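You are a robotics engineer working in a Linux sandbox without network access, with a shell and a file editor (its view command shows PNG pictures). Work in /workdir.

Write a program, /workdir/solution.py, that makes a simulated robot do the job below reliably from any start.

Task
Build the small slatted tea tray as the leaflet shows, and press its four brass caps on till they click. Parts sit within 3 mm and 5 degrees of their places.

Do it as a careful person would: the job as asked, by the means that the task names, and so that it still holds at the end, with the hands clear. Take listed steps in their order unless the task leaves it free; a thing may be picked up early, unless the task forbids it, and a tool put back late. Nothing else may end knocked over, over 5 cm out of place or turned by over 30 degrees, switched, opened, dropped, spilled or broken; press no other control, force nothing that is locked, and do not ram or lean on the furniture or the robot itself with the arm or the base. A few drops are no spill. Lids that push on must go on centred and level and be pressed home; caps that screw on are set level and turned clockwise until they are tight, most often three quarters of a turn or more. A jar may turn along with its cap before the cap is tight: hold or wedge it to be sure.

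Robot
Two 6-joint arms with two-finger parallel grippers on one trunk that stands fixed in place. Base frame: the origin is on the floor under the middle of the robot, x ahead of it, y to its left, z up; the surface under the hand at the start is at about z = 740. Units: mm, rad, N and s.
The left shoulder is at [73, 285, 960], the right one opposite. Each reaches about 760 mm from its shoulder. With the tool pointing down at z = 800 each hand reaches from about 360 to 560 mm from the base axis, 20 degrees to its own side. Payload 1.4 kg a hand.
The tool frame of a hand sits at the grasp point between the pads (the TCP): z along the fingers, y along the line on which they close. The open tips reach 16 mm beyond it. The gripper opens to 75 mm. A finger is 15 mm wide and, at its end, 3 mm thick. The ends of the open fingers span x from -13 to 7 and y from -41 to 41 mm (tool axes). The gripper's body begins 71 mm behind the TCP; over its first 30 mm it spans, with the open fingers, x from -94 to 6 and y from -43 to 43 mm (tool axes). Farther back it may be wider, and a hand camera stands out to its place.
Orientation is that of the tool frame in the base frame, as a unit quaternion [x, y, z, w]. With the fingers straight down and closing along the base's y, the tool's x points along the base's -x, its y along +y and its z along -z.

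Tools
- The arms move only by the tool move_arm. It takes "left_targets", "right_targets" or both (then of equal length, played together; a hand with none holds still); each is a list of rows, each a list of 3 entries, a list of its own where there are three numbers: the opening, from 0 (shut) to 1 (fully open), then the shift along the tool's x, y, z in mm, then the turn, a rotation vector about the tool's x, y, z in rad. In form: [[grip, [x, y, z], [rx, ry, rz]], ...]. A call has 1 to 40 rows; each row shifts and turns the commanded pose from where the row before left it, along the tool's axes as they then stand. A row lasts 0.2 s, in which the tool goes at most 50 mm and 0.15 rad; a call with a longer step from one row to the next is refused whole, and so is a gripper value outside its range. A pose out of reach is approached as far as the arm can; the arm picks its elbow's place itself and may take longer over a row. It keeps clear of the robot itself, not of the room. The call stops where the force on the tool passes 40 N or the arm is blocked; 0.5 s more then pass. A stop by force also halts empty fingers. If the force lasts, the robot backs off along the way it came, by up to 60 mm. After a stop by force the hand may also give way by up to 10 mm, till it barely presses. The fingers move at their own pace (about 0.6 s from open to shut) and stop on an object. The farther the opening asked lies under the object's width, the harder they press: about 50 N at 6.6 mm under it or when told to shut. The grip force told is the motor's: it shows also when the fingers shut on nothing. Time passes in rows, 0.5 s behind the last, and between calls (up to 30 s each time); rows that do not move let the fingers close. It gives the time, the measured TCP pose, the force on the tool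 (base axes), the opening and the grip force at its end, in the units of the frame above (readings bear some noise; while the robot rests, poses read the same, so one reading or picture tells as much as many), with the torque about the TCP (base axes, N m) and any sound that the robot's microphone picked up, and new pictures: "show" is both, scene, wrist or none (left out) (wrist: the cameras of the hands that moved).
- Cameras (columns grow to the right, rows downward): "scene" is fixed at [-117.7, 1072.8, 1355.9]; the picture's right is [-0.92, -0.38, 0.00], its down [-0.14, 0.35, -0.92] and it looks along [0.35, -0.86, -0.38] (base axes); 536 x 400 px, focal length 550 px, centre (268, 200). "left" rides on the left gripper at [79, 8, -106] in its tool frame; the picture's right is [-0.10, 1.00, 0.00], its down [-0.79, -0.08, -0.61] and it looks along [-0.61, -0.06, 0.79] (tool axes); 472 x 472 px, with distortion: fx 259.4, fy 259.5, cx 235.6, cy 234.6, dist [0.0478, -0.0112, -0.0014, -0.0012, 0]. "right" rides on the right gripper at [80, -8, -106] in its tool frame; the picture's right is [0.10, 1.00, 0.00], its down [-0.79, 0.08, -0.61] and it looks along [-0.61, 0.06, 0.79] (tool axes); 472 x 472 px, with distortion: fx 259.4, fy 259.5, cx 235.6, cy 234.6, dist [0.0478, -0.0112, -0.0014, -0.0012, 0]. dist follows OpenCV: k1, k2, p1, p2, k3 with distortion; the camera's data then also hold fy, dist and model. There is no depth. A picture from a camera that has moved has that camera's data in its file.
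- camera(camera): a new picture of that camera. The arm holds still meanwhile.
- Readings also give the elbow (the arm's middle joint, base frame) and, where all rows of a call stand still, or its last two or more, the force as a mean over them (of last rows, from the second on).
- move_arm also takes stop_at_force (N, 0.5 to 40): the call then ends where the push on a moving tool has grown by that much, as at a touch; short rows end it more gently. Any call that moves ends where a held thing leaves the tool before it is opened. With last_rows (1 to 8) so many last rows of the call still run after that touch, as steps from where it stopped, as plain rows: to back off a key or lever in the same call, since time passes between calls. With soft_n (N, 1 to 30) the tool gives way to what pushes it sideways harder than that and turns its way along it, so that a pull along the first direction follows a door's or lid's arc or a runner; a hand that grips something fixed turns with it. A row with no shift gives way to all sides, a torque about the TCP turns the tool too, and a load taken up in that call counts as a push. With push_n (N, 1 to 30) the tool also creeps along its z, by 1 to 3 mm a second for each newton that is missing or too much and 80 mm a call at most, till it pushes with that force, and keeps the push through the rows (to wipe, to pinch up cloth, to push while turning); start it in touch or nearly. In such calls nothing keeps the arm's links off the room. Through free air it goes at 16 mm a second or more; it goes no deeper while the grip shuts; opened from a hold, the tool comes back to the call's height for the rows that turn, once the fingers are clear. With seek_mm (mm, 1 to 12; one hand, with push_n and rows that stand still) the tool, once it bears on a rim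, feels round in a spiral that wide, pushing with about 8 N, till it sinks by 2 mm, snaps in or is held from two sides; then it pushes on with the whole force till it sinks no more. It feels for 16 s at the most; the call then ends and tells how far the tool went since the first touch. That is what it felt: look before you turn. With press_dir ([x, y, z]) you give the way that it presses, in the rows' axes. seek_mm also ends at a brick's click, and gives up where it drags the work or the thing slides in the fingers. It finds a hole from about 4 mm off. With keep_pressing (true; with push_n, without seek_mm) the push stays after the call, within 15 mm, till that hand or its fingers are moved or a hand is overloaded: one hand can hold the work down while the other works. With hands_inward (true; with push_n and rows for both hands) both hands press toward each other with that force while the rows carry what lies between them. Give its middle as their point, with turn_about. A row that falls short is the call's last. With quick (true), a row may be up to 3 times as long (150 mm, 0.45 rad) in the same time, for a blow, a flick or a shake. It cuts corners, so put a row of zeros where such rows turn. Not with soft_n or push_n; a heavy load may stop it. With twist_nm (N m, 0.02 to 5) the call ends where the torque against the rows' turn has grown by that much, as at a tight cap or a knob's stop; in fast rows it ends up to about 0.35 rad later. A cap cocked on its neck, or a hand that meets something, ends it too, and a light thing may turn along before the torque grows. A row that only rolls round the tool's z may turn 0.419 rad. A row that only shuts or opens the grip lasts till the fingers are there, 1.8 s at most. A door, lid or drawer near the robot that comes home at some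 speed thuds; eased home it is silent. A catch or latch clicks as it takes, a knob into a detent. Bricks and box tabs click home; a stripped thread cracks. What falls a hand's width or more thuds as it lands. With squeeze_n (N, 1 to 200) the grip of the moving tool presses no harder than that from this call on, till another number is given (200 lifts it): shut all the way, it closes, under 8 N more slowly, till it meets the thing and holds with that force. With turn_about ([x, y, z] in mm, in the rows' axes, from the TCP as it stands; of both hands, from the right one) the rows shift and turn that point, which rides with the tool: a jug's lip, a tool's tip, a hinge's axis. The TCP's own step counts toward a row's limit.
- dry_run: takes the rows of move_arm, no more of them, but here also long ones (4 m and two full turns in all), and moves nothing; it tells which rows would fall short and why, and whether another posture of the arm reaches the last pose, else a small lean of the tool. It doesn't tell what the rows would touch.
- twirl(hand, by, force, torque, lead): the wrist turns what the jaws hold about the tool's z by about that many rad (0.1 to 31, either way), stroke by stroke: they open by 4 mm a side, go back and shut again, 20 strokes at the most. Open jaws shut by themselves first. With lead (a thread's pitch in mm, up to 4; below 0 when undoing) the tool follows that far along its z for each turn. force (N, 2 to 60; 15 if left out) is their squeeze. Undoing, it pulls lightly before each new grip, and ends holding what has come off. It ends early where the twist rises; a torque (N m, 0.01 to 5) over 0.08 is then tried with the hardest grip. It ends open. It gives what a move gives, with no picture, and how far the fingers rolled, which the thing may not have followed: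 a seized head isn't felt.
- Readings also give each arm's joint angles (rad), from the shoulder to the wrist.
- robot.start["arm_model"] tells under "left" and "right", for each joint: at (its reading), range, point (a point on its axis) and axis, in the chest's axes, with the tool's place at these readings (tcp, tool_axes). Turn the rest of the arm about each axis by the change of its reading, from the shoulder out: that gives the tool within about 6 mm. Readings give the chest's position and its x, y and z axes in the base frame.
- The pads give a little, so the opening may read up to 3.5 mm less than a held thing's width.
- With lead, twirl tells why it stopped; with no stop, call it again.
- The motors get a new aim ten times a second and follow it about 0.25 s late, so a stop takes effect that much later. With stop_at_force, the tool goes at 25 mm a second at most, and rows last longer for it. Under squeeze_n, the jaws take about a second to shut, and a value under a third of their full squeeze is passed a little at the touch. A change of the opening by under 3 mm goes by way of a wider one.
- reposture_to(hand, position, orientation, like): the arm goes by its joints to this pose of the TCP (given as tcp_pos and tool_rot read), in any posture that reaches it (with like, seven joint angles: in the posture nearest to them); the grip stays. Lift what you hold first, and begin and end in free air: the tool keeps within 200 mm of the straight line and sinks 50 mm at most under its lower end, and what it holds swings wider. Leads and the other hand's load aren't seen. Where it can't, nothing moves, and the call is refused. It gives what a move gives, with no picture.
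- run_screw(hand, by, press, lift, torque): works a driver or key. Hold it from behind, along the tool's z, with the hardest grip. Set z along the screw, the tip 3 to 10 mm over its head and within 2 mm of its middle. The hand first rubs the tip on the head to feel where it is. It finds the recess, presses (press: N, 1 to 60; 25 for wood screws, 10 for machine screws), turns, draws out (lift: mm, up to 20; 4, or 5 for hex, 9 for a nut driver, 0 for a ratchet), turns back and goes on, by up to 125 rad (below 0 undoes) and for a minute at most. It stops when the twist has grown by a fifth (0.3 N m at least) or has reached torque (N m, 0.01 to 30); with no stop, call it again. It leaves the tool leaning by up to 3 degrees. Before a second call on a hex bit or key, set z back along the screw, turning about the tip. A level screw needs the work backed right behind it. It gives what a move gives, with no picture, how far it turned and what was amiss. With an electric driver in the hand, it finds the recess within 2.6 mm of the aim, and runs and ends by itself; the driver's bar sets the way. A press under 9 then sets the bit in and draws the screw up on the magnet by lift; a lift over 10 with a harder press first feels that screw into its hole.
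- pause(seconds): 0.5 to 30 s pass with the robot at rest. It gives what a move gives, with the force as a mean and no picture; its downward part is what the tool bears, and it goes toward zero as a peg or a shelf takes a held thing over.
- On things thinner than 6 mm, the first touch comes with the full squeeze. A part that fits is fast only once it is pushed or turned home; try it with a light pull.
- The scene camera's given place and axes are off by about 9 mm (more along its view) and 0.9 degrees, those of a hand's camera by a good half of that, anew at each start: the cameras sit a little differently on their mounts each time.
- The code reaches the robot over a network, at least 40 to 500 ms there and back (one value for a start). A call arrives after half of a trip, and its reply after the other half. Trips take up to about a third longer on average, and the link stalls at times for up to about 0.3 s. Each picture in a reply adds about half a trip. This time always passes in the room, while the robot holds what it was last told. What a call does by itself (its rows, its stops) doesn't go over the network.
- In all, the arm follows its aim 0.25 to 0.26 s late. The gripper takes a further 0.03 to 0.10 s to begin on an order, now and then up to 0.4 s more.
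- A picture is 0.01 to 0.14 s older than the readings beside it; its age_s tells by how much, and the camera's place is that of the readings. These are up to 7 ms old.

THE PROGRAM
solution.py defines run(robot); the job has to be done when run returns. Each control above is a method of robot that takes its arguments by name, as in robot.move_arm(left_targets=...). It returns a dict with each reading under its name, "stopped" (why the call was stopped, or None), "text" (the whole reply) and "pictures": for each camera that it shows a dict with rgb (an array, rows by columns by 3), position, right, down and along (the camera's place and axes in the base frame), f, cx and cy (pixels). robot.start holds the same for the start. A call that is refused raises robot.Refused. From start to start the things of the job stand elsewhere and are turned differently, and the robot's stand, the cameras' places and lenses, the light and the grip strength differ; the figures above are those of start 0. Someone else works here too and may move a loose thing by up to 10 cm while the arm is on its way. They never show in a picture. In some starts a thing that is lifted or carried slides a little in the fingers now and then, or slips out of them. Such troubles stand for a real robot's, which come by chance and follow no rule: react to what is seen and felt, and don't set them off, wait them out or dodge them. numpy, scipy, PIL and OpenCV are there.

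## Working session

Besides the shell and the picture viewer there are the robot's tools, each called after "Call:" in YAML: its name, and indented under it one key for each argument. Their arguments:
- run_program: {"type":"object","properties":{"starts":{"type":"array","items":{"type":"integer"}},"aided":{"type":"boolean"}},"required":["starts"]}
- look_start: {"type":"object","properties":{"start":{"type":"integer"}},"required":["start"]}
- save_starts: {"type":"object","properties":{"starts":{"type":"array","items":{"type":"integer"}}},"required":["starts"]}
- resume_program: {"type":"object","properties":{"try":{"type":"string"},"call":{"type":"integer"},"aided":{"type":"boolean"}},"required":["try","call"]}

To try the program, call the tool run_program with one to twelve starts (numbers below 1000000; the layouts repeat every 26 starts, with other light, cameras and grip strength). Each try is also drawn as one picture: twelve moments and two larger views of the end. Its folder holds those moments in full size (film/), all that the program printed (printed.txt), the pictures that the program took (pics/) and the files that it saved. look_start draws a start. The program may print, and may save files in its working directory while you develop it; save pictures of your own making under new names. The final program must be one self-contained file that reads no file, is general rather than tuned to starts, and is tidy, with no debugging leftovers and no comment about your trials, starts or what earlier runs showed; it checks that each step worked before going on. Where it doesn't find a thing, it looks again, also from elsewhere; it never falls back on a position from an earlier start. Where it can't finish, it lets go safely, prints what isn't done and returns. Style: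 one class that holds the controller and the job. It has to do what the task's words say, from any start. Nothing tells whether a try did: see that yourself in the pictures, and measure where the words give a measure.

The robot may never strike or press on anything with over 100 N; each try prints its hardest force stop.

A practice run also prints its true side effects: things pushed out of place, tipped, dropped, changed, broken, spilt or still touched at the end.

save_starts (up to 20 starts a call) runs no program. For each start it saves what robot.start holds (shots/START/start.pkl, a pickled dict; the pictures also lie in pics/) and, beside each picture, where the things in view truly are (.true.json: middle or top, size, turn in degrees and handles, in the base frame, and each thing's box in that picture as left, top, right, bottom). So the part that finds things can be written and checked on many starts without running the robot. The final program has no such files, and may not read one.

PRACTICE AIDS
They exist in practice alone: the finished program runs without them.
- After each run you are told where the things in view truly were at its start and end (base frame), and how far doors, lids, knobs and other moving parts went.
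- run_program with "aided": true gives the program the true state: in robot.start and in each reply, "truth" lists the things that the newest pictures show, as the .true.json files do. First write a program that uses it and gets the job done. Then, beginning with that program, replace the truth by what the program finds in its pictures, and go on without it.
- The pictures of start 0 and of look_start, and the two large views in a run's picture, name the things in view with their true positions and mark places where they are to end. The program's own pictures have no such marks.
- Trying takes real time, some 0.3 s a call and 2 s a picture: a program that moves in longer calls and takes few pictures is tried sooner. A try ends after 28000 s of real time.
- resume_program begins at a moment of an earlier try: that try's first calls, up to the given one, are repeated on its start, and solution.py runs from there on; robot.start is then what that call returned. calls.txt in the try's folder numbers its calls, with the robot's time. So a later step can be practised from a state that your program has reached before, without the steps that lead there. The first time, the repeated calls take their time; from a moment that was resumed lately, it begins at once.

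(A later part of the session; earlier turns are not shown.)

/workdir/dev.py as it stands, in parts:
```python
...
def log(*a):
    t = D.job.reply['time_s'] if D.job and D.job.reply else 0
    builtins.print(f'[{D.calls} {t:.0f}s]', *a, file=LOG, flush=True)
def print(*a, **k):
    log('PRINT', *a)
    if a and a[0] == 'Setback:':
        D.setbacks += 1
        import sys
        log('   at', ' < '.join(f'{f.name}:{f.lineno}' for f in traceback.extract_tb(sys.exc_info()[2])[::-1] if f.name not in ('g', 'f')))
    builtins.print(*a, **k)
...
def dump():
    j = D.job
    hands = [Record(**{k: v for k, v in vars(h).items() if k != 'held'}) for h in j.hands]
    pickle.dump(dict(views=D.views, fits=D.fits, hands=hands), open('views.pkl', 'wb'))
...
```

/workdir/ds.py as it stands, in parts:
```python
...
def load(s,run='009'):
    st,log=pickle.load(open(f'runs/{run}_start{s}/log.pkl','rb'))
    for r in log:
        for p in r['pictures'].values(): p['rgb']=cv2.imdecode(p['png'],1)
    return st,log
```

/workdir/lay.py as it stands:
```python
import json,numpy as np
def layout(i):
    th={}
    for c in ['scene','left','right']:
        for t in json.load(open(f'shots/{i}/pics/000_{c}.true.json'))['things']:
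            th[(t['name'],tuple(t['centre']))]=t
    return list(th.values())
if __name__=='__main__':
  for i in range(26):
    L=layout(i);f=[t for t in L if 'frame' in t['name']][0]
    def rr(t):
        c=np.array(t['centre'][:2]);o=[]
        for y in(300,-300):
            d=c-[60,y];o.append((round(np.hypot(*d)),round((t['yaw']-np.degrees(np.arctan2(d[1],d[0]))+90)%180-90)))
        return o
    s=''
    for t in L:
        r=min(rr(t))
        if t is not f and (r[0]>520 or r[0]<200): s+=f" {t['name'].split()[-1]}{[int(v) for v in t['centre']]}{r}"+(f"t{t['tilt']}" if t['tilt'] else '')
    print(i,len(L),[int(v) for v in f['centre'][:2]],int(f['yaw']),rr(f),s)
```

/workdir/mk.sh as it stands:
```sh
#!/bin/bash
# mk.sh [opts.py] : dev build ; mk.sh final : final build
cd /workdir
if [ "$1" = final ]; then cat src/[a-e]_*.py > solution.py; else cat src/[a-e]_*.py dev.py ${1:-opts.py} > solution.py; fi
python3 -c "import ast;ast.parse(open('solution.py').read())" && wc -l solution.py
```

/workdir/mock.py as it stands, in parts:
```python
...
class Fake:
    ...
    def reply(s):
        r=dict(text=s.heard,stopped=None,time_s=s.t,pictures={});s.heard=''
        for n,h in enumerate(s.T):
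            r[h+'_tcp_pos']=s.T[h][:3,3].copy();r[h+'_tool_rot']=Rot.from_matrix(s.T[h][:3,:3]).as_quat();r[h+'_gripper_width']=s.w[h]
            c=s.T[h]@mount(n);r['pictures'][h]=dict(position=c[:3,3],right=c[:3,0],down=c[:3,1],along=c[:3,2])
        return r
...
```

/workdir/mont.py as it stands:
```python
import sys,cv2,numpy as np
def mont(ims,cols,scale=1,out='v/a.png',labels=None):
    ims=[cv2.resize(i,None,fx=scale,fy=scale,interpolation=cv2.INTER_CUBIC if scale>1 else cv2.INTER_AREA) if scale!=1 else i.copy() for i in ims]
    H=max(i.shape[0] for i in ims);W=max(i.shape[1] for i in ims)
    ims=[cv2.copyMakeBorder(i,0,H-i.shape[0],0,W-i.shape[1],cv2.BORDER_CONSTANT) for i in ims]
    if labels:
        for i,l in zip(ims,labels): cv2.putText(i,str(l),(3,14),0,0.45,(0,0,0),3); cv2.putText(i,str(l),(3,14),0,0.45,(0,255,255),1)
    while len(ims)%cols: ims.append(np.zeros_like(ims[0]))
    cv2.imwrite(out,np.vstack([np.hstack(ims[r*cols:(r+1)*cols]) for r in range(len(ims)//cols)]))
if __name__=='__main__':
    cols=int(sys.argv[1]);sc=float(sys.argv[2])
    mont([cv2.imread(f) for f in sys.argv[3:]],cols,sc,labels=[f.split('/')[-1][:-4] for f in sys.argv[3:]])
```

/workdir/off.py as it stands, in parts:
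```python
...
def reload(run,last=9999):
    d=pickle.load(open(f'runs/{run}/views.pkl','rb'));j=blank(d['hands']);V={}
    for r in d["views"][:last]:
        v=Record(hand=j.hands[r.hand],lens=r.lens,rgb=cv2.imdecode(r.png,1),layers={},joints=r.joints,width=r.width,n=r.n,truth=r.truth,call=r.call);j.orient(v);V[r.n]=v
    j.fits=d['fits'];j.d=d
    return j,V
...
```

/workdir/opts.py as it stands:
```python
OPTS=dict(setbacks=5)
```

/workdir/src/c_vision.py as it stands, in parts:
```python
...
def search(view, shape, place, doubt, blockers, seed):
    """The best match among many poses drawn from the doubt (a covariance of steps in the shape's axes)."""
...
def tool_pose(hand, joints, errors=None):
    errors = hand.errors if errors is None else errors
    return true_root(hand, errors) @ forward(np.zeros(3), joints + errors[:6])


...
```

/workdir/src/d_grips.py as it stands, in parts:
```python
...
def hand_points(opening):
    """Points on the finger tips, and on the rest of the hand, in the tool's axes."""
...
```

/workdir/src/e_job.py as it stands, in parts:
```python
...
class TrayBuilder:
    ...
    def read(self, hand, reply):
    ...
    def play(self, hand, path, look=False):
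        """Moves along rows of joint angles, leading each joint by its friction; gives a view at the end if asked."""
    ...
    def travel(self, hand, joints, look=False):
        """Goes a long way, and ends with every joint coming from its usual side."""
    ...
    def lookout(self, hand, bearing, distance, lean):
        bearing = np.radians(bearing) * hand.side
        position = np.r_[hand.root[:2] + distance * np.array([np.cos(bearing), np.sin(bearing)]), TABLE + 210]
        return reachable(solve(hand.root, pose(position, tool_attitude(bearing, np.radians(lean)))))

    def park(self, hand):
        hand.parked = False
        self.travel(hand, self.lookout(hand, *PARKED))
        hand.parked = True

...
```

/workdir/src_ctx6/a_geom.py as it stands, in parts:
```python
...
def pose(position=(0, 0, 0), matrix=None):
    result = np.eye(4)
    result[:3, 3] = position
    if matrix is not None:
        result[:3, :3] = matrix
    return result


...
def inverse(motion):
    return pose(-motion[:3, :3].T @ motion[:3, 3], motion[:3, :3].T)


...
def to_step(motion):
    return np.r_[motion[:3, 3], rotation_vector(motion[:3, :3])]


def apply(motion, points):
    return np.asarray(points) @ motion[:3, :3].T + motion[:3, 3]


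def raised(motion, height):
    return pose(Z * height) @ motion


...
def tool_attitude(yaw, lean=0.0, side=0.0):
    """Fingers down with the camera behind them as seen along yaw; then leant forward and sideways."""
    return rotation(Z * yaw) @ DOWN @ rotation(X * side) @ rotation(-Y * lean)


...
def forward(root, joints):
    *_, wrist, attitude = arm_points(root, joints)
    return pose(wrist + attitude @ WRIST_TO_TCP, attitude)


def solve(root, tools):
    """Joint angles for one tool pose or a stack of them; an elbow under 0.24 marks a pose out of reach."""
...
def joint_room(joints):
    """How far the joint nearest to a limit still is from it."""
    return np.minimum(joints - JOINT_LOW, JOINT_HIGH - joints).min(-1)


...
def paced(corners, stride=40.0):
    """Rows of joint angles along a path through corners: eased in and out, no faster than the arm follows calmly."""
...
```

```bash
cd /workdir; python3 mont.py 3 0.55 runs/026_start4/v098.jpg runs/026_start4/v099.jpg runs/026_start4/v118.jpg runs/026_start4/v139.jpg runs/026_start4/v140.jpg runs/026_start4/v142.jpg; tail -22 runs/023_start5/log.txt | cut -c1-170 | head -14; for r in 022_start5 022_start6 022_start8 023_start8 ; do echo $r; grep held runs/$r/log.txt | awk '{print}' | cut -c1-130 | head -12; done
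```

```text
[120 284s] NOTE pan 8 (1, 1) [1.4 2.1 7.8] [ 0.4 -0.2 -0.1] -8.7
[121 284s] STOP move_arm stopped in row 2 (right hand): the held thing left the tool; the commanded pose is now the measured one
[123 286s] call reposture_to time_s: 286.9 | left_tcp_pos: [233.3, 445.8, 946.9] | left_tool_rot: [-0.346, 0.938, -0.004, -0.008] | left_contact_force: [0.0, 0.4, -0.4] |
[123 286s] Traceback (most recent call last):
  File "solution.py", line 1486, in run
    OPTS.get('main', TrayBuilder.build)(job)
    ~~~~~~~~~~~~~~~~~~~~~~~~~~~~~~~~~~~^^^^^
  File "solution.py", line 1387, in build
    self.insert(plan.hand, seat)
    ~~~~~~~~~~~^^^^^^^^^^^^^^^^^
  File "solution.py", line 1444, in g
    r = f(self, *a, **k)
  File "solution.py", line 1315, in insert
    self.play(hand, self.column(hand, over(0), 0, 12))
022_start5
022_start6
022_start8
023_start8
```

View /workdir/v/a.png

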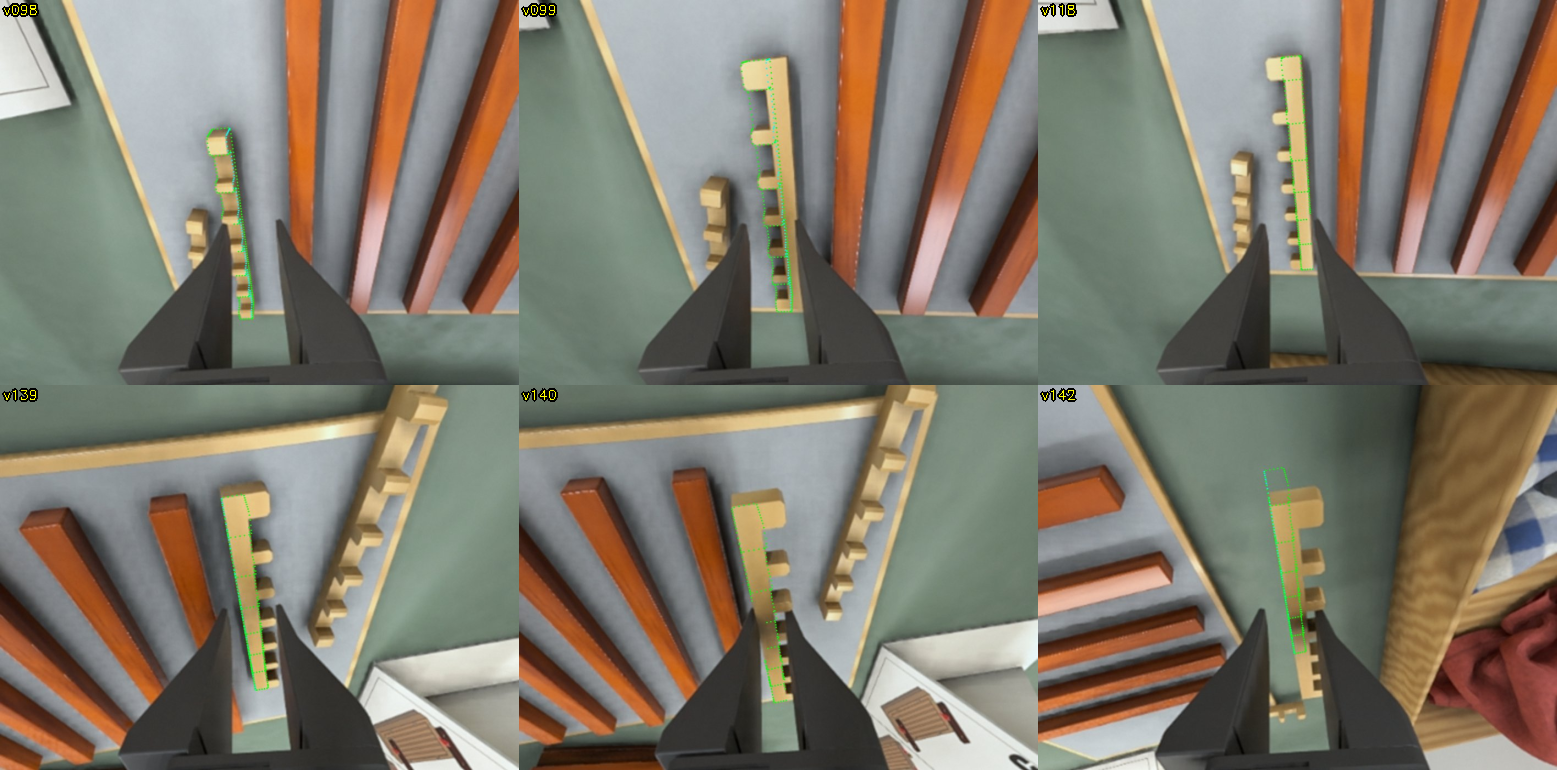

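```bash
cd /workdir; cat > o7.py <<'E'
def main(job):
    R=job.robot.r; rng=np.random.default_rng(1); out=[]
    for hand in sorted(job.hands, key=lambda hand: abs(hand.tool[1, 3])): job.park(hand)
    for hand in job.hands:
        job.travel(hand, job.lookout(hand,0,300,0)); hand.grip=0.4; job.play(hand,[hand.goal])
        n=0
        while n<170:
            y=rng.uniform(-520,520); z=rng.uniform(750,900)
            A=tool_attitude(rng.uniform(-np.pi,np.pi),np.radians(rng.uniform(-40,42)),np.radians(rng.uniform(-50,50)))
            way=[pose((x,y,z),A) for x in np.linspace(330,110,12)]
            if min(joint_room(solve(hand.root,T)) for T in way)<0.05: continue
            qs=np.linspace(hand.goal,solve(hand.root,raised(way[0],0)),8)[1:]
            P=[forward(hand.root,q) for q in qs]+[way[-1]]
            rows=[];cur=hand.aim
            for T in P:
                s=to_step(inverse(cur)@T);rows.append([0.4,s[:3].tolist(),s[3:].tolist()]);cur=T
            try: r=R.dry_run(**{hand.name+'_targets':rows})
            except R.Refused as e: log('refused',e); continue
            out.append((hand.number,way[0],way[-1],r['text'],{k:v for k,v in r.items() if k not in('text','pictures','truth')}));n+=1
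        job.park(hand)
    pickle.dump(out,open('body.pkl','wb'))
    hand=job.hands[0]
    for el in (0.9,0.75,0.65,0.58,0.52,0.47,0.42):
        for lean in (0.45,):
            q=np.array([-0.5,1.3-el/2,el,0,0,0]); q[3]=np.pi-lean-q[1]-q[2]
            F=[]
            try:
                job.travel(hand,q)
                for d in ([.2,0,0,0,0,0],[0,-.1,0,.1,0,0],[0,.1,0,-.1,0,0],[0,-.05,.1,-.05,0,0],[0,.05,-.1,.05,0,0],[-.2,0,0,0,0,0],[0,-.02,0,0,0,0],[0,.02,0,0,0,0]):
                    job.play(hand,paced([hand.goal,hand.goal+d]));F.append(round(float(np.linalg.norm(job.reply['left_contact_force']))))
            except RuntimeError as e: log('stop',e); job.play(hand,paced([hand.goal,hand.goal+[0,-.3,.6,-.3,0,0]]))
            log('elbow',el,hand.tool[:3,3],F)
OPTS=dict(main=main)
E
./mk.sh o7.py
```

```text
2038 solution.py
```

Call:
run_program:
  starts: [7]
  aided: true

```text
start 7: the program ran to its end; ended at 188 s after 411 calls; force stops 0; side effects: none; picture: runs/027_start7/film.png
truly, at the start (base frame, mm): tea tray frame middle [425.0, 9.0, 773.0], turned -94.0 degrees; small drip pan middle [506.0, -324.0, 759.0], turned -180.0 degrees; tray slat middle [166.0, 300.0, 747.0], turned -90.0 degrees; tray slat middle [271.0, 343.0, 755.0], turned 92.0 degrees; tray slat middle [301.0, 270.0, 755.0], turned -90.0 degrees; tray slat middle [344.0, 270.0, 755.0], turned -90.0 degrees; tray slat middle [387.0, 270.0, 755.0], turned -90.0 degrees; tray slat middle [430.0, 270.0, 755.0], turned -90.0 degrees; notched bearer middle [634.0, 281.0, 749.0], turned -26.0 degrees; end rail middle [267.0, -218.0, 754.0], turned -89.0 degrees; notched bearer middle [495.0, 241.0, 757.0], turned 113.0 degrees; end rail middle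 [237.0, 0.0, 746.0], turned -33.0 degrees; brass cap middle [296.0, -336.0, 755.0], turned -77.0 degrees; brass cap middle [201.0, -117.0, 747.0], turned -79.0 degrees; brass cap middle [262.0, -109.0, 747.0], turned 79.0 degrees; brass cap middle [313.0, -257.0, 755.0], turned 26.0 degrees
truly, at the end (base frame, mm): tea tray frame middle [425.0, 9.0, 773.0], turned -94.0 degrees; small drip pan middle [506.0, -324.0, 759.0], turned -180.0 degrees; tray slat middle [166.0, 300.0, 747.0], turned -90.0 degrees; tray slat middle [271.0, 343.0, 755.0], turned 92.0 degrees; tray slat middle [301.0, 270.0, 755.0], turned -90.0 degrees; tray slat middle [344.0, 270.0, 755.0], turned -90.0 degrees; tray slat middle [387.0, 270.0, 755.0], turned -90.0 degrees; tray slat middle [430.0, 270.0, 755.0], turned -90.0 degrees; notched bearer middle [634.0, 281.0, 749.0], turned -26.0 degrees; end rail middle [267.0, -218.0, 754.0], turned -89.0 degrees; notched bearer middle [495.0, 241.0, 757.0], turned 113.0 degrees; end rail middle [237.0, 0.0, 746.0], turned -33.0 degrees; brass cap middle [296.0, -336.0, 755.0], turned -77.0 degrees; brass cap middle [201.0, -117.0, 747.0], turned -79.0 degrees; brass cap middle [262.0, -109.0, 747.0], turned 79.0 degrees; brass cap middle [313.0, -257.0, 755.0], turned 26.0 degrees
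filled --------------- 187.7 71 {}
```

```bash
cd /workdir; cut -c1-200 runs/027_start7/log.txt | head -30; python3 - <<'E'
import pickle,re,collections
o=pickle.load(open('runs/027_start7/body.pkl','rb'))
for x in o[:4]: print(x[3],x[4]);print()
print(collections.Counter(re.sub(r'[\d.]+','N',x[3])[:150] for x in o).most_common(8))
E
```

```text
[17 109s] elbow 0.9 [528.6  40.8 922.3] [8, 3, 3, 5, 1, 3, 2, 1]
[26 123s] elbow 0.75 [537.8  35.1 922.2] [6, 3, 1, 6, 10, 1, 11, 10]
[35 136s] elbow 0.65 [542.9  30.6 922.5] [1, 1, 3, 7, 7, 10, 7, 7]
[44 148s] elbow 0.58 [544.9  31.2 925.7] [4, 8, 8, 8, 1, 4, 8, 6]
[53 162s] elbow 0.52 [547.7  29.8 923.6] [3, 5, 7, 9, 6, 5, 7, 11]
[62 175s] elbow 0.47 [547.9  30.5 923. ] [5, 4, 5, 8, 8, 6, 9, 8]
[71 188s] elbow 0.42 [549.3  28.7 923.2] [6, 5, 8, 2, 4, 9, 1, 7]
[71 188s] MEM 66 cpu 2
[71 188s] PRINT filled --------------- 187.7 71 {}
every row is in reach {'stopped': None, 'every row is in reach': ''}

left hand would fall short: row 8 (row 8: the arm would meet the robot's body; short by 134.0 mm and 0.0 rad; no clear posture reaches the last pose from here) {'stopped': None, 'left hand would fall short': "row 8 (row 8: the arm would meet the robot's body; short by 134.0 mm and 0.0 rad; no clear posture reaches the last pose from here)"}

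left hand would fall short: row 8 (row 8: the arm would meet the robot's body; short by 67.0 mm and 0.0 rad; no clear posture reaches the last pose from here) {'stopped': None, 'left hand would fall short': "row 8 (row 8: the arm would meet the robot's body; short by 67.0 mm and 0.0 rad; no clear posture reaches the last pose from here)"}

left hand would fall short: row 8 (row 8: the arm would meet the robot's body; short by 66.0 mm and 0.0 rad; no clear posture reaches the last pose from here) {'stopped': None, 'left hand would fall short': "row 8 (row 8: the arm would meet the robot's body; short by 66.0 mm and 0.0 rad; no clear posture reaches the last pose from here)"}

[("left hand would fall short: row N (row N: the arm would meet the robot's body; short by N mm and N rad; no clear posture reaches the last pose from he", 143), ("right hand would fall short: row N (row N: the arm would meet the robot's body; short by N mm and N rad; no clear posture reaches the last pose from h", 142), ('every row is in reach', 50), ("left hand would fall short: row N (row N: the arm would meet the robot's body; short by N mm and N rad; another posture of the arm reaches the last po", 2), ("left hand would fall short: row N, N (row N: the arm would meet the robot's body; short by N mm and N rad; no clear posture reaches the last pose from", 1), ('left hand would fall short: row N (row N: the arm would meet the other arm; short by N mm and N rad; no clear posture reaches the last pose from here)', 1), ('right hand would fall short: row N (row N: the arm would meet the other arm; short by N mm and N rad; no clear posture reaches the last pose from here', 1)]
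```

```bash
cd /workdir; python3 - <<'E'
exec(open('off.py').read())
j,V=reload('026_start4')
names={}
for v in V.values():
    for t in v.truth or []: names[t['name']]=t
for n,t in names.items(): print({k:t[k] for k in t if k!='box'})
sel=[v for v in V.values() if 116<=v.call<=121 or v.n in (6,7,8)]
for v in sel:
    print(v.n,v.call,tool_pose(v.hand,v.joints)[:3,3],v.joints)
    cv2.imwrite(f'v/s{v.n}.png',v.rgb[...,::-1])
print(' '.join(f'v/s{v.n}.png' for v in sel))
E
```

```text
{'name': 'tea tray frame', 'centre': [443.0, -28.0, 773.0], 'size': [228.0, 152.0, 66.0], 'yaw': -23.0, 'tilt': 0, 'foot_top_z': [740.0, 806.0]}
{'name': 'small drip pan', 'centre': [441.0, -27.0, 759.0], 'size': [197.0, 125.0, 23.0], 'yaw': 157.0, 'tilt': 0, 'foot_top_z': [748.0, 771.0]}
{'name': 'tray slat', 'centre': [579.0, 220.0, 755.0], 'size': [198.0, 14.0, 14.0], 'yaw': -90.0, 'tilt': 0, 'foot_top_z': [748.0, 762.0]}
{'name': 'notched bearer', 'centre': [659.0, 297.0, 757.0], 'size': [139.0, 10.0, 18.0], 'yaw': 79.0, 'tilt': 0, 'foot_top_z': [748.0, 766.0]}
{'name': 'end rail', 'centre': [481.0, -270.0, 754.0], 'size': [152.0, 24.0, 12.0], 'yaw': 92.0, 'tilt': 0, 'foot_top_z': [748.0, 760.0]}
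{'name': 'brass cap', 'centre': [324.0, -172.0, 747.0], 'size': [16.0, 16.0, 14.0], 'yaw': 5.0, 'tilt': 0, 'foot_top_z': [740.0, 754.0]}
{'name': 'checked towel', 'centre': [444.0, 600.0, 762.0], 'corners': [[353.0, 492.0, 760.0], [533.0, 493.0, 767.0], [552.0, 715.0, 760.0], [352.0, 700.0, 757.0]], 'top_z': 797.0, 'own_corners': [[352.0, 699.0, 771.0], [352.0, 493.0, 774.0], [539.0, 506.0, 746.0], [550.0, 717.0, 746.0]], 'lies_open': 0.36}
{'name': 'pan board', 'centre': [510.0, -310.0, 744.0], 'size': [230.0, 320.0, 8.0], 'yaw': -90.0, 'tilt': 0, 'foot_top_z': [740.0, 748.0]}
{'name': 'slat board', 'centre': [515.0, 220.0, 744.0], 'size': [230.0, 340.0, 8.0], 'yaw': -90.0, 'tilt': 0, 'foot_top_z': [740.0, 748.0]}
{'name': 'tea tray leaflet', 'centre': [800.0, -45.0, 873.0], 'size': [420.0, 193.0, 265.0], 'yaw': -90.0, 'tilt': 0, 'foot_top_z': [740.0, 1005.0]}
{'name': 'bamboo washing basket', 'centre': [550.0, 600.0, 777.0], 'size': [280.0, 410.0, 75.0], 'yaw': -90.0, 'tilt': 0, 'foot_top_z': [740.0, 815.0]}
6 10 [403.4  501.71 950.58] [0.56 0.51 1.28 1.18 0.   0.  ]
7 11 [567.83 477.47 937.77] [ 0.35  0.98  0.52  1.21  0.   -0.  ]
8 12 [591.34 225.58 938.3 ] [-0.14  0.94  0.59  1.17 -0.    0.  ]
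68 116 [224.   152.15 950.19] [-0.78  0.02  1.93  1.2  -0.   -0.01]
69 117 [357.94  45.07 944.85] [-0.74  0.52  1.28  1.18  0.01 -0.  ]
70 118 [437.78 280.35 946.58] [-0.05  0.46  1.36  1.18  0.01 -0.01]
71 119 [402.46 503.37 947.43] [ 0.56  0.52  1.28  1.18  0.   -0.01]
72 120 [567.03 477.8  925.53] [ 0.35  1.01  0.51  1.22  0.01 -0.  ]
v/s6.png v/s7.png v/s8.png v/s68.png v/s69.png v/s70.png v/s71.png v/s72.png
```

```bash
cd /workdir; python3 mont.py 3 1 v/s7.png v/s72.png v/s8.png; ls runs/026_start4/pics | sed -n 135,150p; sed -n 1,3p runs/026_start4/calls.txt; grep -n "" runs/026_start4/printed.txt | cut -c1-300 | head; ls runs/026_start4
```

```text
144_right.json
144_right.png
147_left.json
147_left.png
148_left.json
148_left.png
149_left.json
149_left.png
150_left.json
150_left.png
151_left.json
151_left.png
152_left.json
152_left.png
153_left.json
153_left.png
1 1.8 s move_arm
2 3.7 s move_arm
3 8.0 s move_arm
1:Setback: the frame is not where it was
2:Setback: the left arm stopped: stopped in row 8 (left hand): the force on the tool passed its limit at 40 N (the readings are from after the stop); the commanded pose is now the measured one
3:Setback: the bearer is not where it was
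4:Setback: the fingers closed to 17.4 mm on the bearer
5:Setback: the bearer is not where it was
6:Not done. Still to be set in: bearer, bearer, slat, slat, slat, slat, slat, slat, rail, rail, cap, cap, cap, cap
7:filled p-------------- 830.2 243 {'pan': 1}
calls.txt
film
film.png
log.txt
pics
printed.txt
solution.py
v043.jpg
v044.jpg
v045.jpg
v046.jpg
v047.jpg
v048.jpg
v049.jpg
v050.jpg
v051.jpg
v052.jpg
v053.jpg
v054.jpg
v055.jpg
v056.jpg
v091.jpg
v092.jpg
v093.jpg
v094.jpg
v095.jpg
v096.jpg
v097.jpg
v098.jpg
v099.jpg
v118.jpg
v119.jpg
v138.jpg
v139.jpg
v140.jpg
v141.jpg
v142.jpg
views.pkl
```

View /workdir/v/a.png

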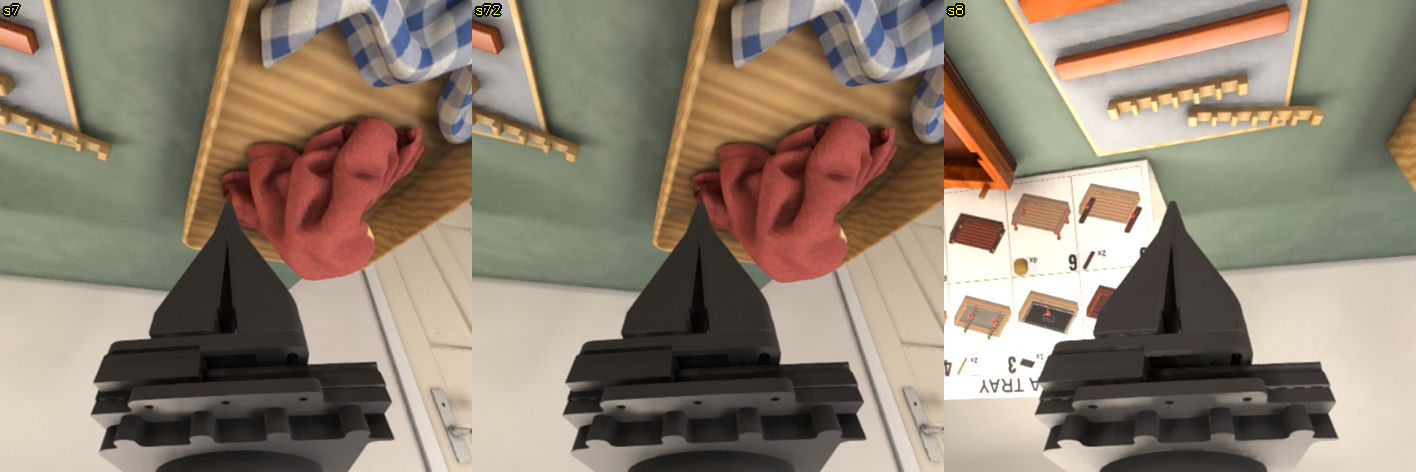

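```bash
cd /workdir; cat > t33.py <<'E'
exec(open('off.py').read());import re
o=pickle.load(open('runs/027_start7/body.pkl','rb'))
S=[];free=[]
for n,a,b,t,_ in o:
    m=re.search(r"fall short: row 8 \(row 8: the arm would meet the robot's body; short by ([\d.]+)",t)
    if m: S.append((n,pose(X*float(m[1]))@b))
    elif 'every' in t: free.append((n,b))
print(len(S),len(free))
print('free y',sorted(int(b[1,3]) for n,b in free))
P=np.vstack(hand_points(30))
def dist(T,front,low,top,half):
    p=apply(T,P);d=np.stack([p[:,0]-front,np.maximum(low-p[:,2],p[:,2]-top),abs(p[:,1])-half],1)
    return (np.linalg.norm(np.maximum(d,0),axis=1)+np.minimum(d.max(1),0))
rows=[]
for n,T in S:
    d=dist(T,165,835,860,450);i=d.argmin();rows.append((d.min(),*T[:3,3],*P[i],*apply(T,P[i])))
rows=np.array(rows);rows=rows[np.argsort(rows[:,0])]
np.set_printoptions(precision=0)
print(np.percentile(rows[:,0],[0,5,25,50,75,95,100]));print(rows[::7])
E
python3 t33.py
```

```text
287 50
free y [-517, -512, -510, -507, -507, -497, -488, -485, -482, -476, -473, -472, -460, -191, -186, -87, -74, -71, -68, -62, -60, -29, -12, 12, 50, 64, 88, 96, 107, 113, 115, 150, 154, 156, 162, 209, 391, 424, 465, 479, 483, 489, 499, 500, 502, 507, 507, 510, 511, 518]
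[-12.  -9.  -1.   3.   9.  37.  64.]
[[ -12.  256.  -49.  808.   96.  -30.  -93.  152.   31.  847.]
 [ -11.  247.    1.  820.  110.    0. -111.  152. -120.  849.]
 [  -9.  246.   50.  763.  110.  -30. -111.  142.  139.  844.]
 [  -7.  293.  -28.  811.  110.   30. -111.  140.  -14.  853.]
 [  -6.  289.  111.  788.  110.   30. -111.  151.   67.  854.]
 [  -6.  181.  443.  823.  110.    0. -111.  159.  291.  853.]
 [  -4.  230. -383.  788.  -61.  -50.  -71.  161. -438.  846.]
 [  -4.  193.  -65.  758.    6.   50.  -71.  161.  -75.  839.]
 [  -3.  209.   81.  774.  -27.   50.  -71.  162.   70.  851.]
 [  -2.  230. -210.  790.  -27.  -50.  -71.  163. -178.  843.]
 [  -1.  180.  333.  779.    6.   50.  -71.  164.  382.  849.]
 [  -0.  184. -126.  867.    5.   16.   14.  164. -118.  860.]
 [   0.  184. -312.  755.    6.  -50.  -71.  165. -296.  839.]
 [   0.  177.  412.  869.    5.   16.   14.  157.  408.  860.]
 [   1.  176. -202.  878.    5.  -16.   14.  166. -199.  859.]
 [   1.  232. -157.  837.    6.   42.  -61.  162. -162.  861.]
 [   1.  180.  120.  872.  -18.   18.    0.  158.  111.  861.]
 [   2.  249.  287.  811.  -94.  -50.  -71.  163.  207.  862.]
 [   2.  176. -433.  843.    5.   16.   14.  167. -415.  834.]
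 [   2.  157. -381.  871.    5.  -16.   14.  139. -370.  862.]
 [   3.  182. -359.  870.    6.   20.    0.  162. -357.  863.]
 [   3.  190.   47.  840.   -8.  -16.   11.  168.   48.  840.]
 [   4.  190.   -6.  852.    5.  -16.   14.  169.   -9.  847.]
 [   4.  187.  144.  839.    6.   22.  -14.  169.  161.  850.]
 [   4.  279. -174.  813.  -94.  -17.  -71.  169. -147.  850.]
 [   5.  285. -137.  784.  -94.   50.  -71.  170. -133.  840.]
 [   6.  184. -206.  821.    6.  -20.    0.  171. -217.  833.]
 [   6.  188.  305.  798.  -94.   50.  -71.  167.  411.  866.]
 [   7.  178.   27.  809.    6.   31.  -36.  172.   43.  854.]
 [   8.  186. -412.  833.    5.  -16.   14.  168. -424.  828.]
 [   9.  188.  196.  820.    6.  -20.    0.  171.  188.  829.]
 [  10.  191. -316.  813.    6.  -22.  -14.  174. -325.  832.]
 [  11.  287. -130.  759.  110.    0. -111.  176. -207.  838.]
 [  12.  148.  182.  891.    5.  -16.   14.  139.  189.  872.]
 [  14.  165. -423.  768.    6.   42.  -61.  179. -424.  841.]
 [  15.  239.  -23.  811.  -70.   35.  -61.  164.  -24.  875.]
 [  18.  182.  301.  773.  -49.  -25.  -36.  182.  266.  829.]
 [  20.  289.   66.  786.  -94.   50.  -71.  164.   60.  815.]
 [  24.  140.  483.  877.    6.  -20.    0.  155.  472.  868.]
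 [  40.  227. -229.  838.    6.  -50.  -71.  200. -300.  880.]
 [  52.  287. -119.  753.  -61.  -50.  -71.  187. -111.  788.]]
```

```bash
cd /workdir; grep -n "held\|hand\b" runs/023_start5/log.txt | cut -c1-170 | head -30; grep -h " held " runs/02[4-6]*/log.txt -H | python3 -c "
import sys,re,numpy as np
for l in sys.stdin:
    m=re.search(r'moved \[(.*?)\] \[(.*?)\]',l)
    if not m: continue
    a=np.array(m[1].split(),float);b=np.array(m[2].split(),float)
    if np.abs(a).max()>2.6 or np.abs(b).max()>2.6: print(l.strip()[5:185])
"
```

```text
61:[121 284s] STOP move_arm stopped in row 2 (right hand): the held thing left the tool; the commanded pose is now the measured one
68:    self.insert(plan.hand, seat)
73:    self.play(hand, self.column(hand, over(0), 0, 12))
78:    raise RuntimeError(f'the {hand.name} arm stopped: {reason}')
79:RuntimeError: the right arm stopped: stopped in row 2 (right hand): the held thing left the tool; the commanded pose is now the measured one
025_start2/log.txt:[151 472s]   v90 held pan mer 0.90 sup 0.94 col 0.75 n 50 moved [-2.  -0.7  0.1] [-1.2  5.7 -0.1] sd [0.4 0.1 0.1] | err [ 1.7  2.7 -0.2]
025_start22/log.txt:[215 569s]   v93 held slat mer 0.95 sup 0.92 col 1.00 n 42 moved [ 0.1  0.2 -2.9] [ 0.  -2.2  0. ] sd [0.3 0.2 1.4] | err [-0.5 -0.9 -4.1]
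025_start22/log.txt:[300 824s]   v143 held slat mer 1.00 sup 1.00 col 1.00 n 41 moved [2.4 0.7 0.8] [-0.4 -4.5 -0.2] sd [0.3 0.3 1.3] | err [ 0.5  0.1 -2.3]
025_start22/log.txt:[320 872s]   v150 held rail mer 0.92 sup 0.89 col 0.89 n 63 moved [-3.7 -0.1  1. ] [ 1.4 -0.4 -0.2] sd [0.1 0.1 0.2] | err [-0.9  0.1  2. ]
025_start8/log.txt:[92 288s]   v50 held bearer mer 0.93 sup 0.89 col 0.93 n 87 moved [-0.7  0.   1.3] [-0.2  3.7 -0.1] sd [0.3 0.1 0.2] | err [-1.1 -1.2  1.3]
025_start8/log.txt:[141 419s]   v66 held slat mer 0.99 sup 0.98 col 1.00 n 41 moved [-0.6 -0.4  1. ] [-0.   2.8 -0.5] sd [0.1 0.2 1.1] | err [-3.   0.7 -0.6]
025_start8/log.txt:[499 1402s]   v180 held cap mer 0.99 sup 0.98 col 0.72 n 8 moved [  9.3   0.6 -11.7] [  0.2 -20.1  -0. ] sd [0.3 0.4 5.8] | err [  2.   -8.5 -14.4]
026_start2/log.txt:[131 423s]   v62 held slat mer 0.96 sup 0.93 col 1.00 n 46 moved [ 2.4 -0.6  5.5] [-0.3 -0.1  0.1] sd [0.3 0.1 1. ] | err [1.9 4.2 3.9]
026_start2/log.txt:[174 529s]   v75 held slat mer 0.99 sup 0.98 col 1.00 n 46 moved [ 1.8 -0.6  6.1] [-0.3 -0.1  0. ] sd [0.2 0.1 1. ] | err [1.7 2.8 3.2]
026_start2/log.txt:[302 935s]   v133 held slat mer 0.96 sup 0.94 col 1.00 n 41 moved [-0.7  0.2  1.5] [-0.2  3.6  0.1] sd [0.1 0.2 1.4] | err [ 0.7  2.7 -0.9]
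026_start2/log.txt:[338 1027s]   v142 held slat mer 0.96 sup 0.95 col 1.00 n 45 moved [-0.   0.6  5.6] [-0.  -3.8  0.4] sd [0.2 0.2 1. ] | err [1.5 3.1 3. ]
026_start2/log.txt:[353 1069s]   v147 held slat mer 0.97 sup 0.96 col 1.00 n 41 moved [-2.6  0.5  5.1] [0.2 1.1 0.2] sd [0.2 0.1 1.2] | err [1.7 2.5 1.9]
026_start7/log.txt:[117 385s]   v59 held slat mer 0.96 sup 0.94 col 0.97 n 49 moved [-3.2 -0.3  2.8] [-0.3  1.1 -0.1] sd [0.2 0.2 1. ] | err [-0.8  2.1  0.3]
```

```bash
cd /workdir; sed -n 1,62p runs/023_start5/log.txt | cut -c1-150 | grep -v "play" | head -64; cat > t34.py <<'E'
# z error stats of loose / held fits
import glob,re,numpy as np,collections
S=collections.defaultdict(list)
for f in sorted(glob.glob('runs/02[4-6]_*/log.txt')):
    for l in open(f):
        m=re.search(r'v(\d+) (\w+) ([\w ]+?) mer ([\d.]+).*err \[(.*?)\]',l)
        if m and 'BAD' not in l: S[m[2],m[3]].append([float(m[4]),*map(float,m[5].split())])
for k,v in sorted(S.items()):
    v=np.array(v);print(k,len(v),'merit',np.percentile(v[:,0],[0,5,25,50]).round(2),'z',np.percentile(v[:,3],[5,25,50,75,95]).round(1))
E
python3 t34.py
```

```text
[1 0s] TEXT left joints allow a turn about the tool's z of: [2.094, -2.094]
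[2 4s] TEXT right joints allow a turn about the tool's z of: [2.094, -2.094]
[4 10s] TEXT left joints allow a turn about the tool's z of: [2.269, -2.094]
[19 48s] TEXT right joints allow a turn about the tool's z of: [2.269, -2.094]
[32 80s] TEXT right joints allow a turn about the tool's z of: [0.698, -3.491]
[33 84s] TEXT right joints allow a turn about the tool's z of: [0.873, -3.316]
[34 88s] TEXT right joints allow a turn about the tool's z of: [1.047, -3.142]
[35 91s] TEXT right joints allow a turn about the tool's z of: [1.571, -2.618]
[36 94s] TEXT right joints allow a turn about the tool's z of: [2.269, -1.92]
[37 97s] TEXT right joints allow a turn about the tool's z of: [2.793, -1.222]
[38 101s] TEXT right joints allow a turn about the tool's z of: [3.142, -1.047]
[39 104s] TEXT right joints allow a turn about the tool's z of: [3.84, -0.349]
[41 114s] TEXT left joints allow a turn about the tool's z of: [0.524, -3.665]
[42 121s] TEXT left joints allow a turn about the tool's z of: [0.524, -1.047]
[43 124s] TEXT left joints allow a turn about the tool's z of: [1.222, -2.967]
[44 127s] TEXT left joints allow a turn about the tool's z of: [1.745, -2.443]
[45 131s] TEXT left joints allow a turn about the tool's z of: [2.094, -2.269]
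[46 134s] TEXT left joints allow a turn about the tool's z of: [2.618, -1.571]
[47 137s] TEXT left joints allow a turn about the tool's z of: [2.443, -1.571]
[48 140s] TEXT left joints allow a turn about the tool's z of: [3.84, -0.349]
[48 144s] stock pan[488, -390, 742]:1.74 slat[330, 253, 747]:2.13 slat[258, 222, 747]:2.13 rail[241, -515, 739]:2.06 slat[387, 223, 748]:1.95 slat[215
[48 144s] frame [393.    2.7 740.2] 176.51898364920177
[48 144s] PICK pan right cost 0.0 at [ 487.8 -390.5  742.2] tool [ 0.   0.  24.3] z [0. 0.] spot None
[50 160s] TEXT right joints allow a turn about the tool's z of: [3.316, -0.873]
[50 164s]   v39 pan sup 0.88 col 0.99 n 73 moved [-2.4  2.5  7.3] [-0.4 -0.5  0.3] sd [0.2 0.1 0.2] 
[52 167s]   v40 pan sup 0.80 col 0.98 n 73 moved [ 0.3  0.3 -0.3] [-0.5 -0.2 -0.1] sd [0.1 0.1 0.1] 
[58 177s]   v41 pan sup 0.91 col 1.00 n 49 moved [1.  0.2 0.1] [ 0.5 -0.2 -0.4] sd [0.3 0.1 0.1] 
[58 177s] INSERT pan [0.  0.  7.5]
[59 177s] TEXT right joints allow a turn about the tool's z of: [1.396, -2.793]
[59 180s]   v42 pan sup 0.65 col 0.93 n 53 moved [-0.3 -0.2 -6.1] [ 0.   0.3 -0.4] sd [0.2 0.1 0.2] 
[59 180s]   v42 frame sup 0.90 col 0.89 n 43 moved [ 0.3  1.  -0.4] [0.2 0.1 0.1] sd [0.2 0.5 0.7] 
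[60 180s] TEXT right joints allow a turn about the tool's z of: [1.222, -2.967]
[61 182s] TEXT right joints allow a turn about the tool's z of: [1.222, -2.793]
[62 185s]   v43 pan sup 0.70 col 0.57 n 53 moved [-0.1 -0.1 -0.3] [ 0.1  0.  -0. ] sd [0.1 0.1 0.2] 
[62 185s]   v43 frame sup 0.90 col 0.86 n 61 moved [ 1.  -0.8  0.7] [ 0.  -0.2 -0.1] sd [0.4 0.1 0.1] 
[66 193s] NOTE pan 0 (1, 1) [ 1.1 -0.5 -5.5] [ 0.  -0.4  0.3] 4.8
[69 197s]   v44 pan sup 0.75 col 0.52 n 50 moved [-0.6 -0.3  6.1] [0.1 0.  0.2] sd [0.2 0.1 0.1] 
[69 197s]   v44 frame sup 0.98 col 0.49 n 56 moved [ 0.4  0.  -0. ] [-0.3  0.2  0. ] sd [1.8 0.1 0.2] 
[72 203s] NOTE pan 1 (1, 1) [-0.4 -0.9 -2.5] [-0.  -0.2  0. ] 2.1
[75 206s]   v45 pan sup 0.76 col 0.52 n 49 moved [ 0.1 -1.1  4.9] [-0.7  0.2  0.1] sd [0.2 0.1 0.1] 
[75 206s]   v45 frame sup 1.00 col 0.51 n 55 moved [-0.5  0.3 -0.3] [ 0.4 -0.1 -0. ] sd [2.3 0.2 0.2] 
[78 212s] NOTE pan 2 (1, 1) [1.6 0.3 2. ] [ 0.2 -0.1 -0.2] -2.5
[81 216s]   v46 pan sup 0.59 col 0.56 n 57 moved [ 1.3 -2.5 -0.6] [-1.3 -1.   0.6] sd [0.2 0.1 0.1] 
[81 216s]   v46 frame sup 0.83 col 0.60 n 54 moved [ 0.9 -0.5  0.3] [-0.4  0.1 -0. ] sd [2.5 0.2 0.2] 
[85 224s] NOTE pan 3 (1, 1) [-2.   1.1 11.5] [ 0.5 -0.1 -0. ] -12.2
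[88 228s]   v47 pan sup 0.58 col 0.62 n 60 moved [-1.4 -1.6  0.8] [-0.9  2.1 -0.8] sd [0.2 0.1 0.1] 
[88 228s]   v47 frame sup 0.98 col 0.51 n 55 moved [-1.3 -0.  -0. ] [-0.3 -2.2 -1. ] sd [0.3 0.2 0.2] 
[92 236s] NOTE pan 4 (1, 1) [-1.5  0.7 -3. ] [0.3 0.1 0. ] 2.6
[95 240s]   v48 pan sup 0.52 col 0.56 n 59 moved [ 0.3 -0.9  8.3] [-0.2 -0.4 -0.2] sd [0.2 0.1 0.2] 
[95 240s]   v48 frame sup 0.95 col 0.46 n 52 moved [-0.3  1.4 -1.8] [0.3 0.8 0.3] sd [1.5 0.1 0.3] 
[99 248s] NOTE pan 5 (1, 1) [-0.4 -2.7  3.3] [-0.1 -0.1  0. ] -3.7
[102 252s]   v49 pan sup 0.33 col 0.60 n 54 moved [-0.4  0.7  1.2] [ 0.4 -0.3 -0.3] sd [0.2 0.1 0.2] BAD
[102 252s]   v49 frame sup 1.00 col 0.50 n 51 moved [ 0.2 -1.1  1.9] [0.1 0.9 0.4] sd [0.2 0.  0.1] 
[106 260s] NOTE pan 6 (1, 1) [ 1.  -0.1  2.4] [ 0.1  0.2 -0.1] -2.7
[109 264s]   v50 pan sup 0.35 col 0.55 n 53 moved [-0.5  0.6  1.6] [ 0.3  0.1 -0.5] sd [0.2 0.1 0.2] BAD
[109 264s]   v50 frame sup 0.92 col 0.49 n 52 moved [-0.2 -0.4  0.2] [-0.4  0.4  0.3] sd [0.2 0.  0.1] 
[113 272s] NOTE pan 7 (1, 1) [-1.6  0.2  2.4] [ 0.  -0.4 -0.2] -3.2
[116 276s]   v51 pan sup 0.51 col 0.58 n 58 moved [ 0.  -1.   6.2] [-0.3 -0.5  0.1] sd [0.2 0.1 0.2] 
[116 276s]   v51 frame sup 0.85 col 0.48 n 47 moved [-0.  -1.3  2.4] [-0.1  2.6  1.4] sd [2.5 0.1 0.2] 
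[120 284s] NOTE pan 8 (1, 1) [1.4 2.1 7.8] [ 0.4 -0.2 -0.1] -8.7
[121 284s] STOP move_arm stopped in row 2 (right hand): the held thing left the tool; the commanded pose is now the measured one
[123 286s] call reposture_to time_s: 286.9 | left_tcp_pos: [233.3, 445.8, 946.9] | left_tool_rot: [-0.346, 0.938, -0.004, -0.008] | left_contact_force
('frame', 'frame') 264 merit [0.72 0.82 0.89 0.91] z [-1.4 -0.3  0.5  1.2  2.8]
('held', 'bearer') 36 merit [0.75 0.86 0.93 0.95] z [-1.1  0.6  1.2  2.   4.1]
('held', 'cap') 88 merit [0.6  0.73 0.84 0.88] z [-4.  -2.3 -1.3 -0.3  1.3]
('held', 'pan') 37 merit [0.79 0.86 0.9  0.93] z [-0.3 -0.2  0.3  3.   4.5]
('held', 'rail') 22 merit [0.82 0.83 0.91 0.92] z [-0.4  0.   0.8  1.3  2. ]
('held', 'slat') 109 merit [0.88 0.94 0.97 0.98] z [-3.  -2.  -0.5  0.8  4. ]
('loose', 'bearer') 25 merit [0.71 0.79 0.89 0.93] z [-7.2 -0.3  0.5  2.2  3.6]
('loose', 'cap') 42 merit [0.65 0.8  0.91 0.93] z [-3.9 -2.6 -2.  -1.  -0. ]
('loose', 'frame') 4 merit [0.91 0.91 0.93 0.96] z [-0.1  0.   0.2  0.2  0.2]
('loose', 'pan') 20 merit [0.8  0.82 0.9  0.92] z [0.6 2.1 2.2 3.  5. ]
('loose', 'rail') 13 merit [0.83 0.87 0.91 0.96] z [-2.9 -0.3  0.   0.3  0.8]
('loose', 'slat') 73 merit [0.71 0.92 0.99 0.99] z [-3.9 -3.  -2.2 -1.2  0.5]
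('med', 'frame') 20 merit [0.77 0.81 0.85 0.88] z [-0.8 -0.4  0.   0.2  0.8]
('shows', 'bearer') 10 merit [0.9  0.9  0.91 0.93] z [1.  1.6 2.2 2.7 3. ]
('shows', 'cap') 15 merit [0.77 0.78 0.82 0.89] z [-1.1  0.   0.7  1.2  1.9]
('shows', 'pan') 6 merit [0.79 0.81 0.87 0.9 ] z [1.2 1.3 1.6 2.  2.2]
('shows', 'rail') 7 merit [0.79 0.81 0.88 0.89] z [2.1 2.2 2.4 2.7 3.9]
('shows', 'slat') 29 merit [0.86 0.93 0.98 1.  ] z [0.6 1.3 2.  2.4 3.9]
```

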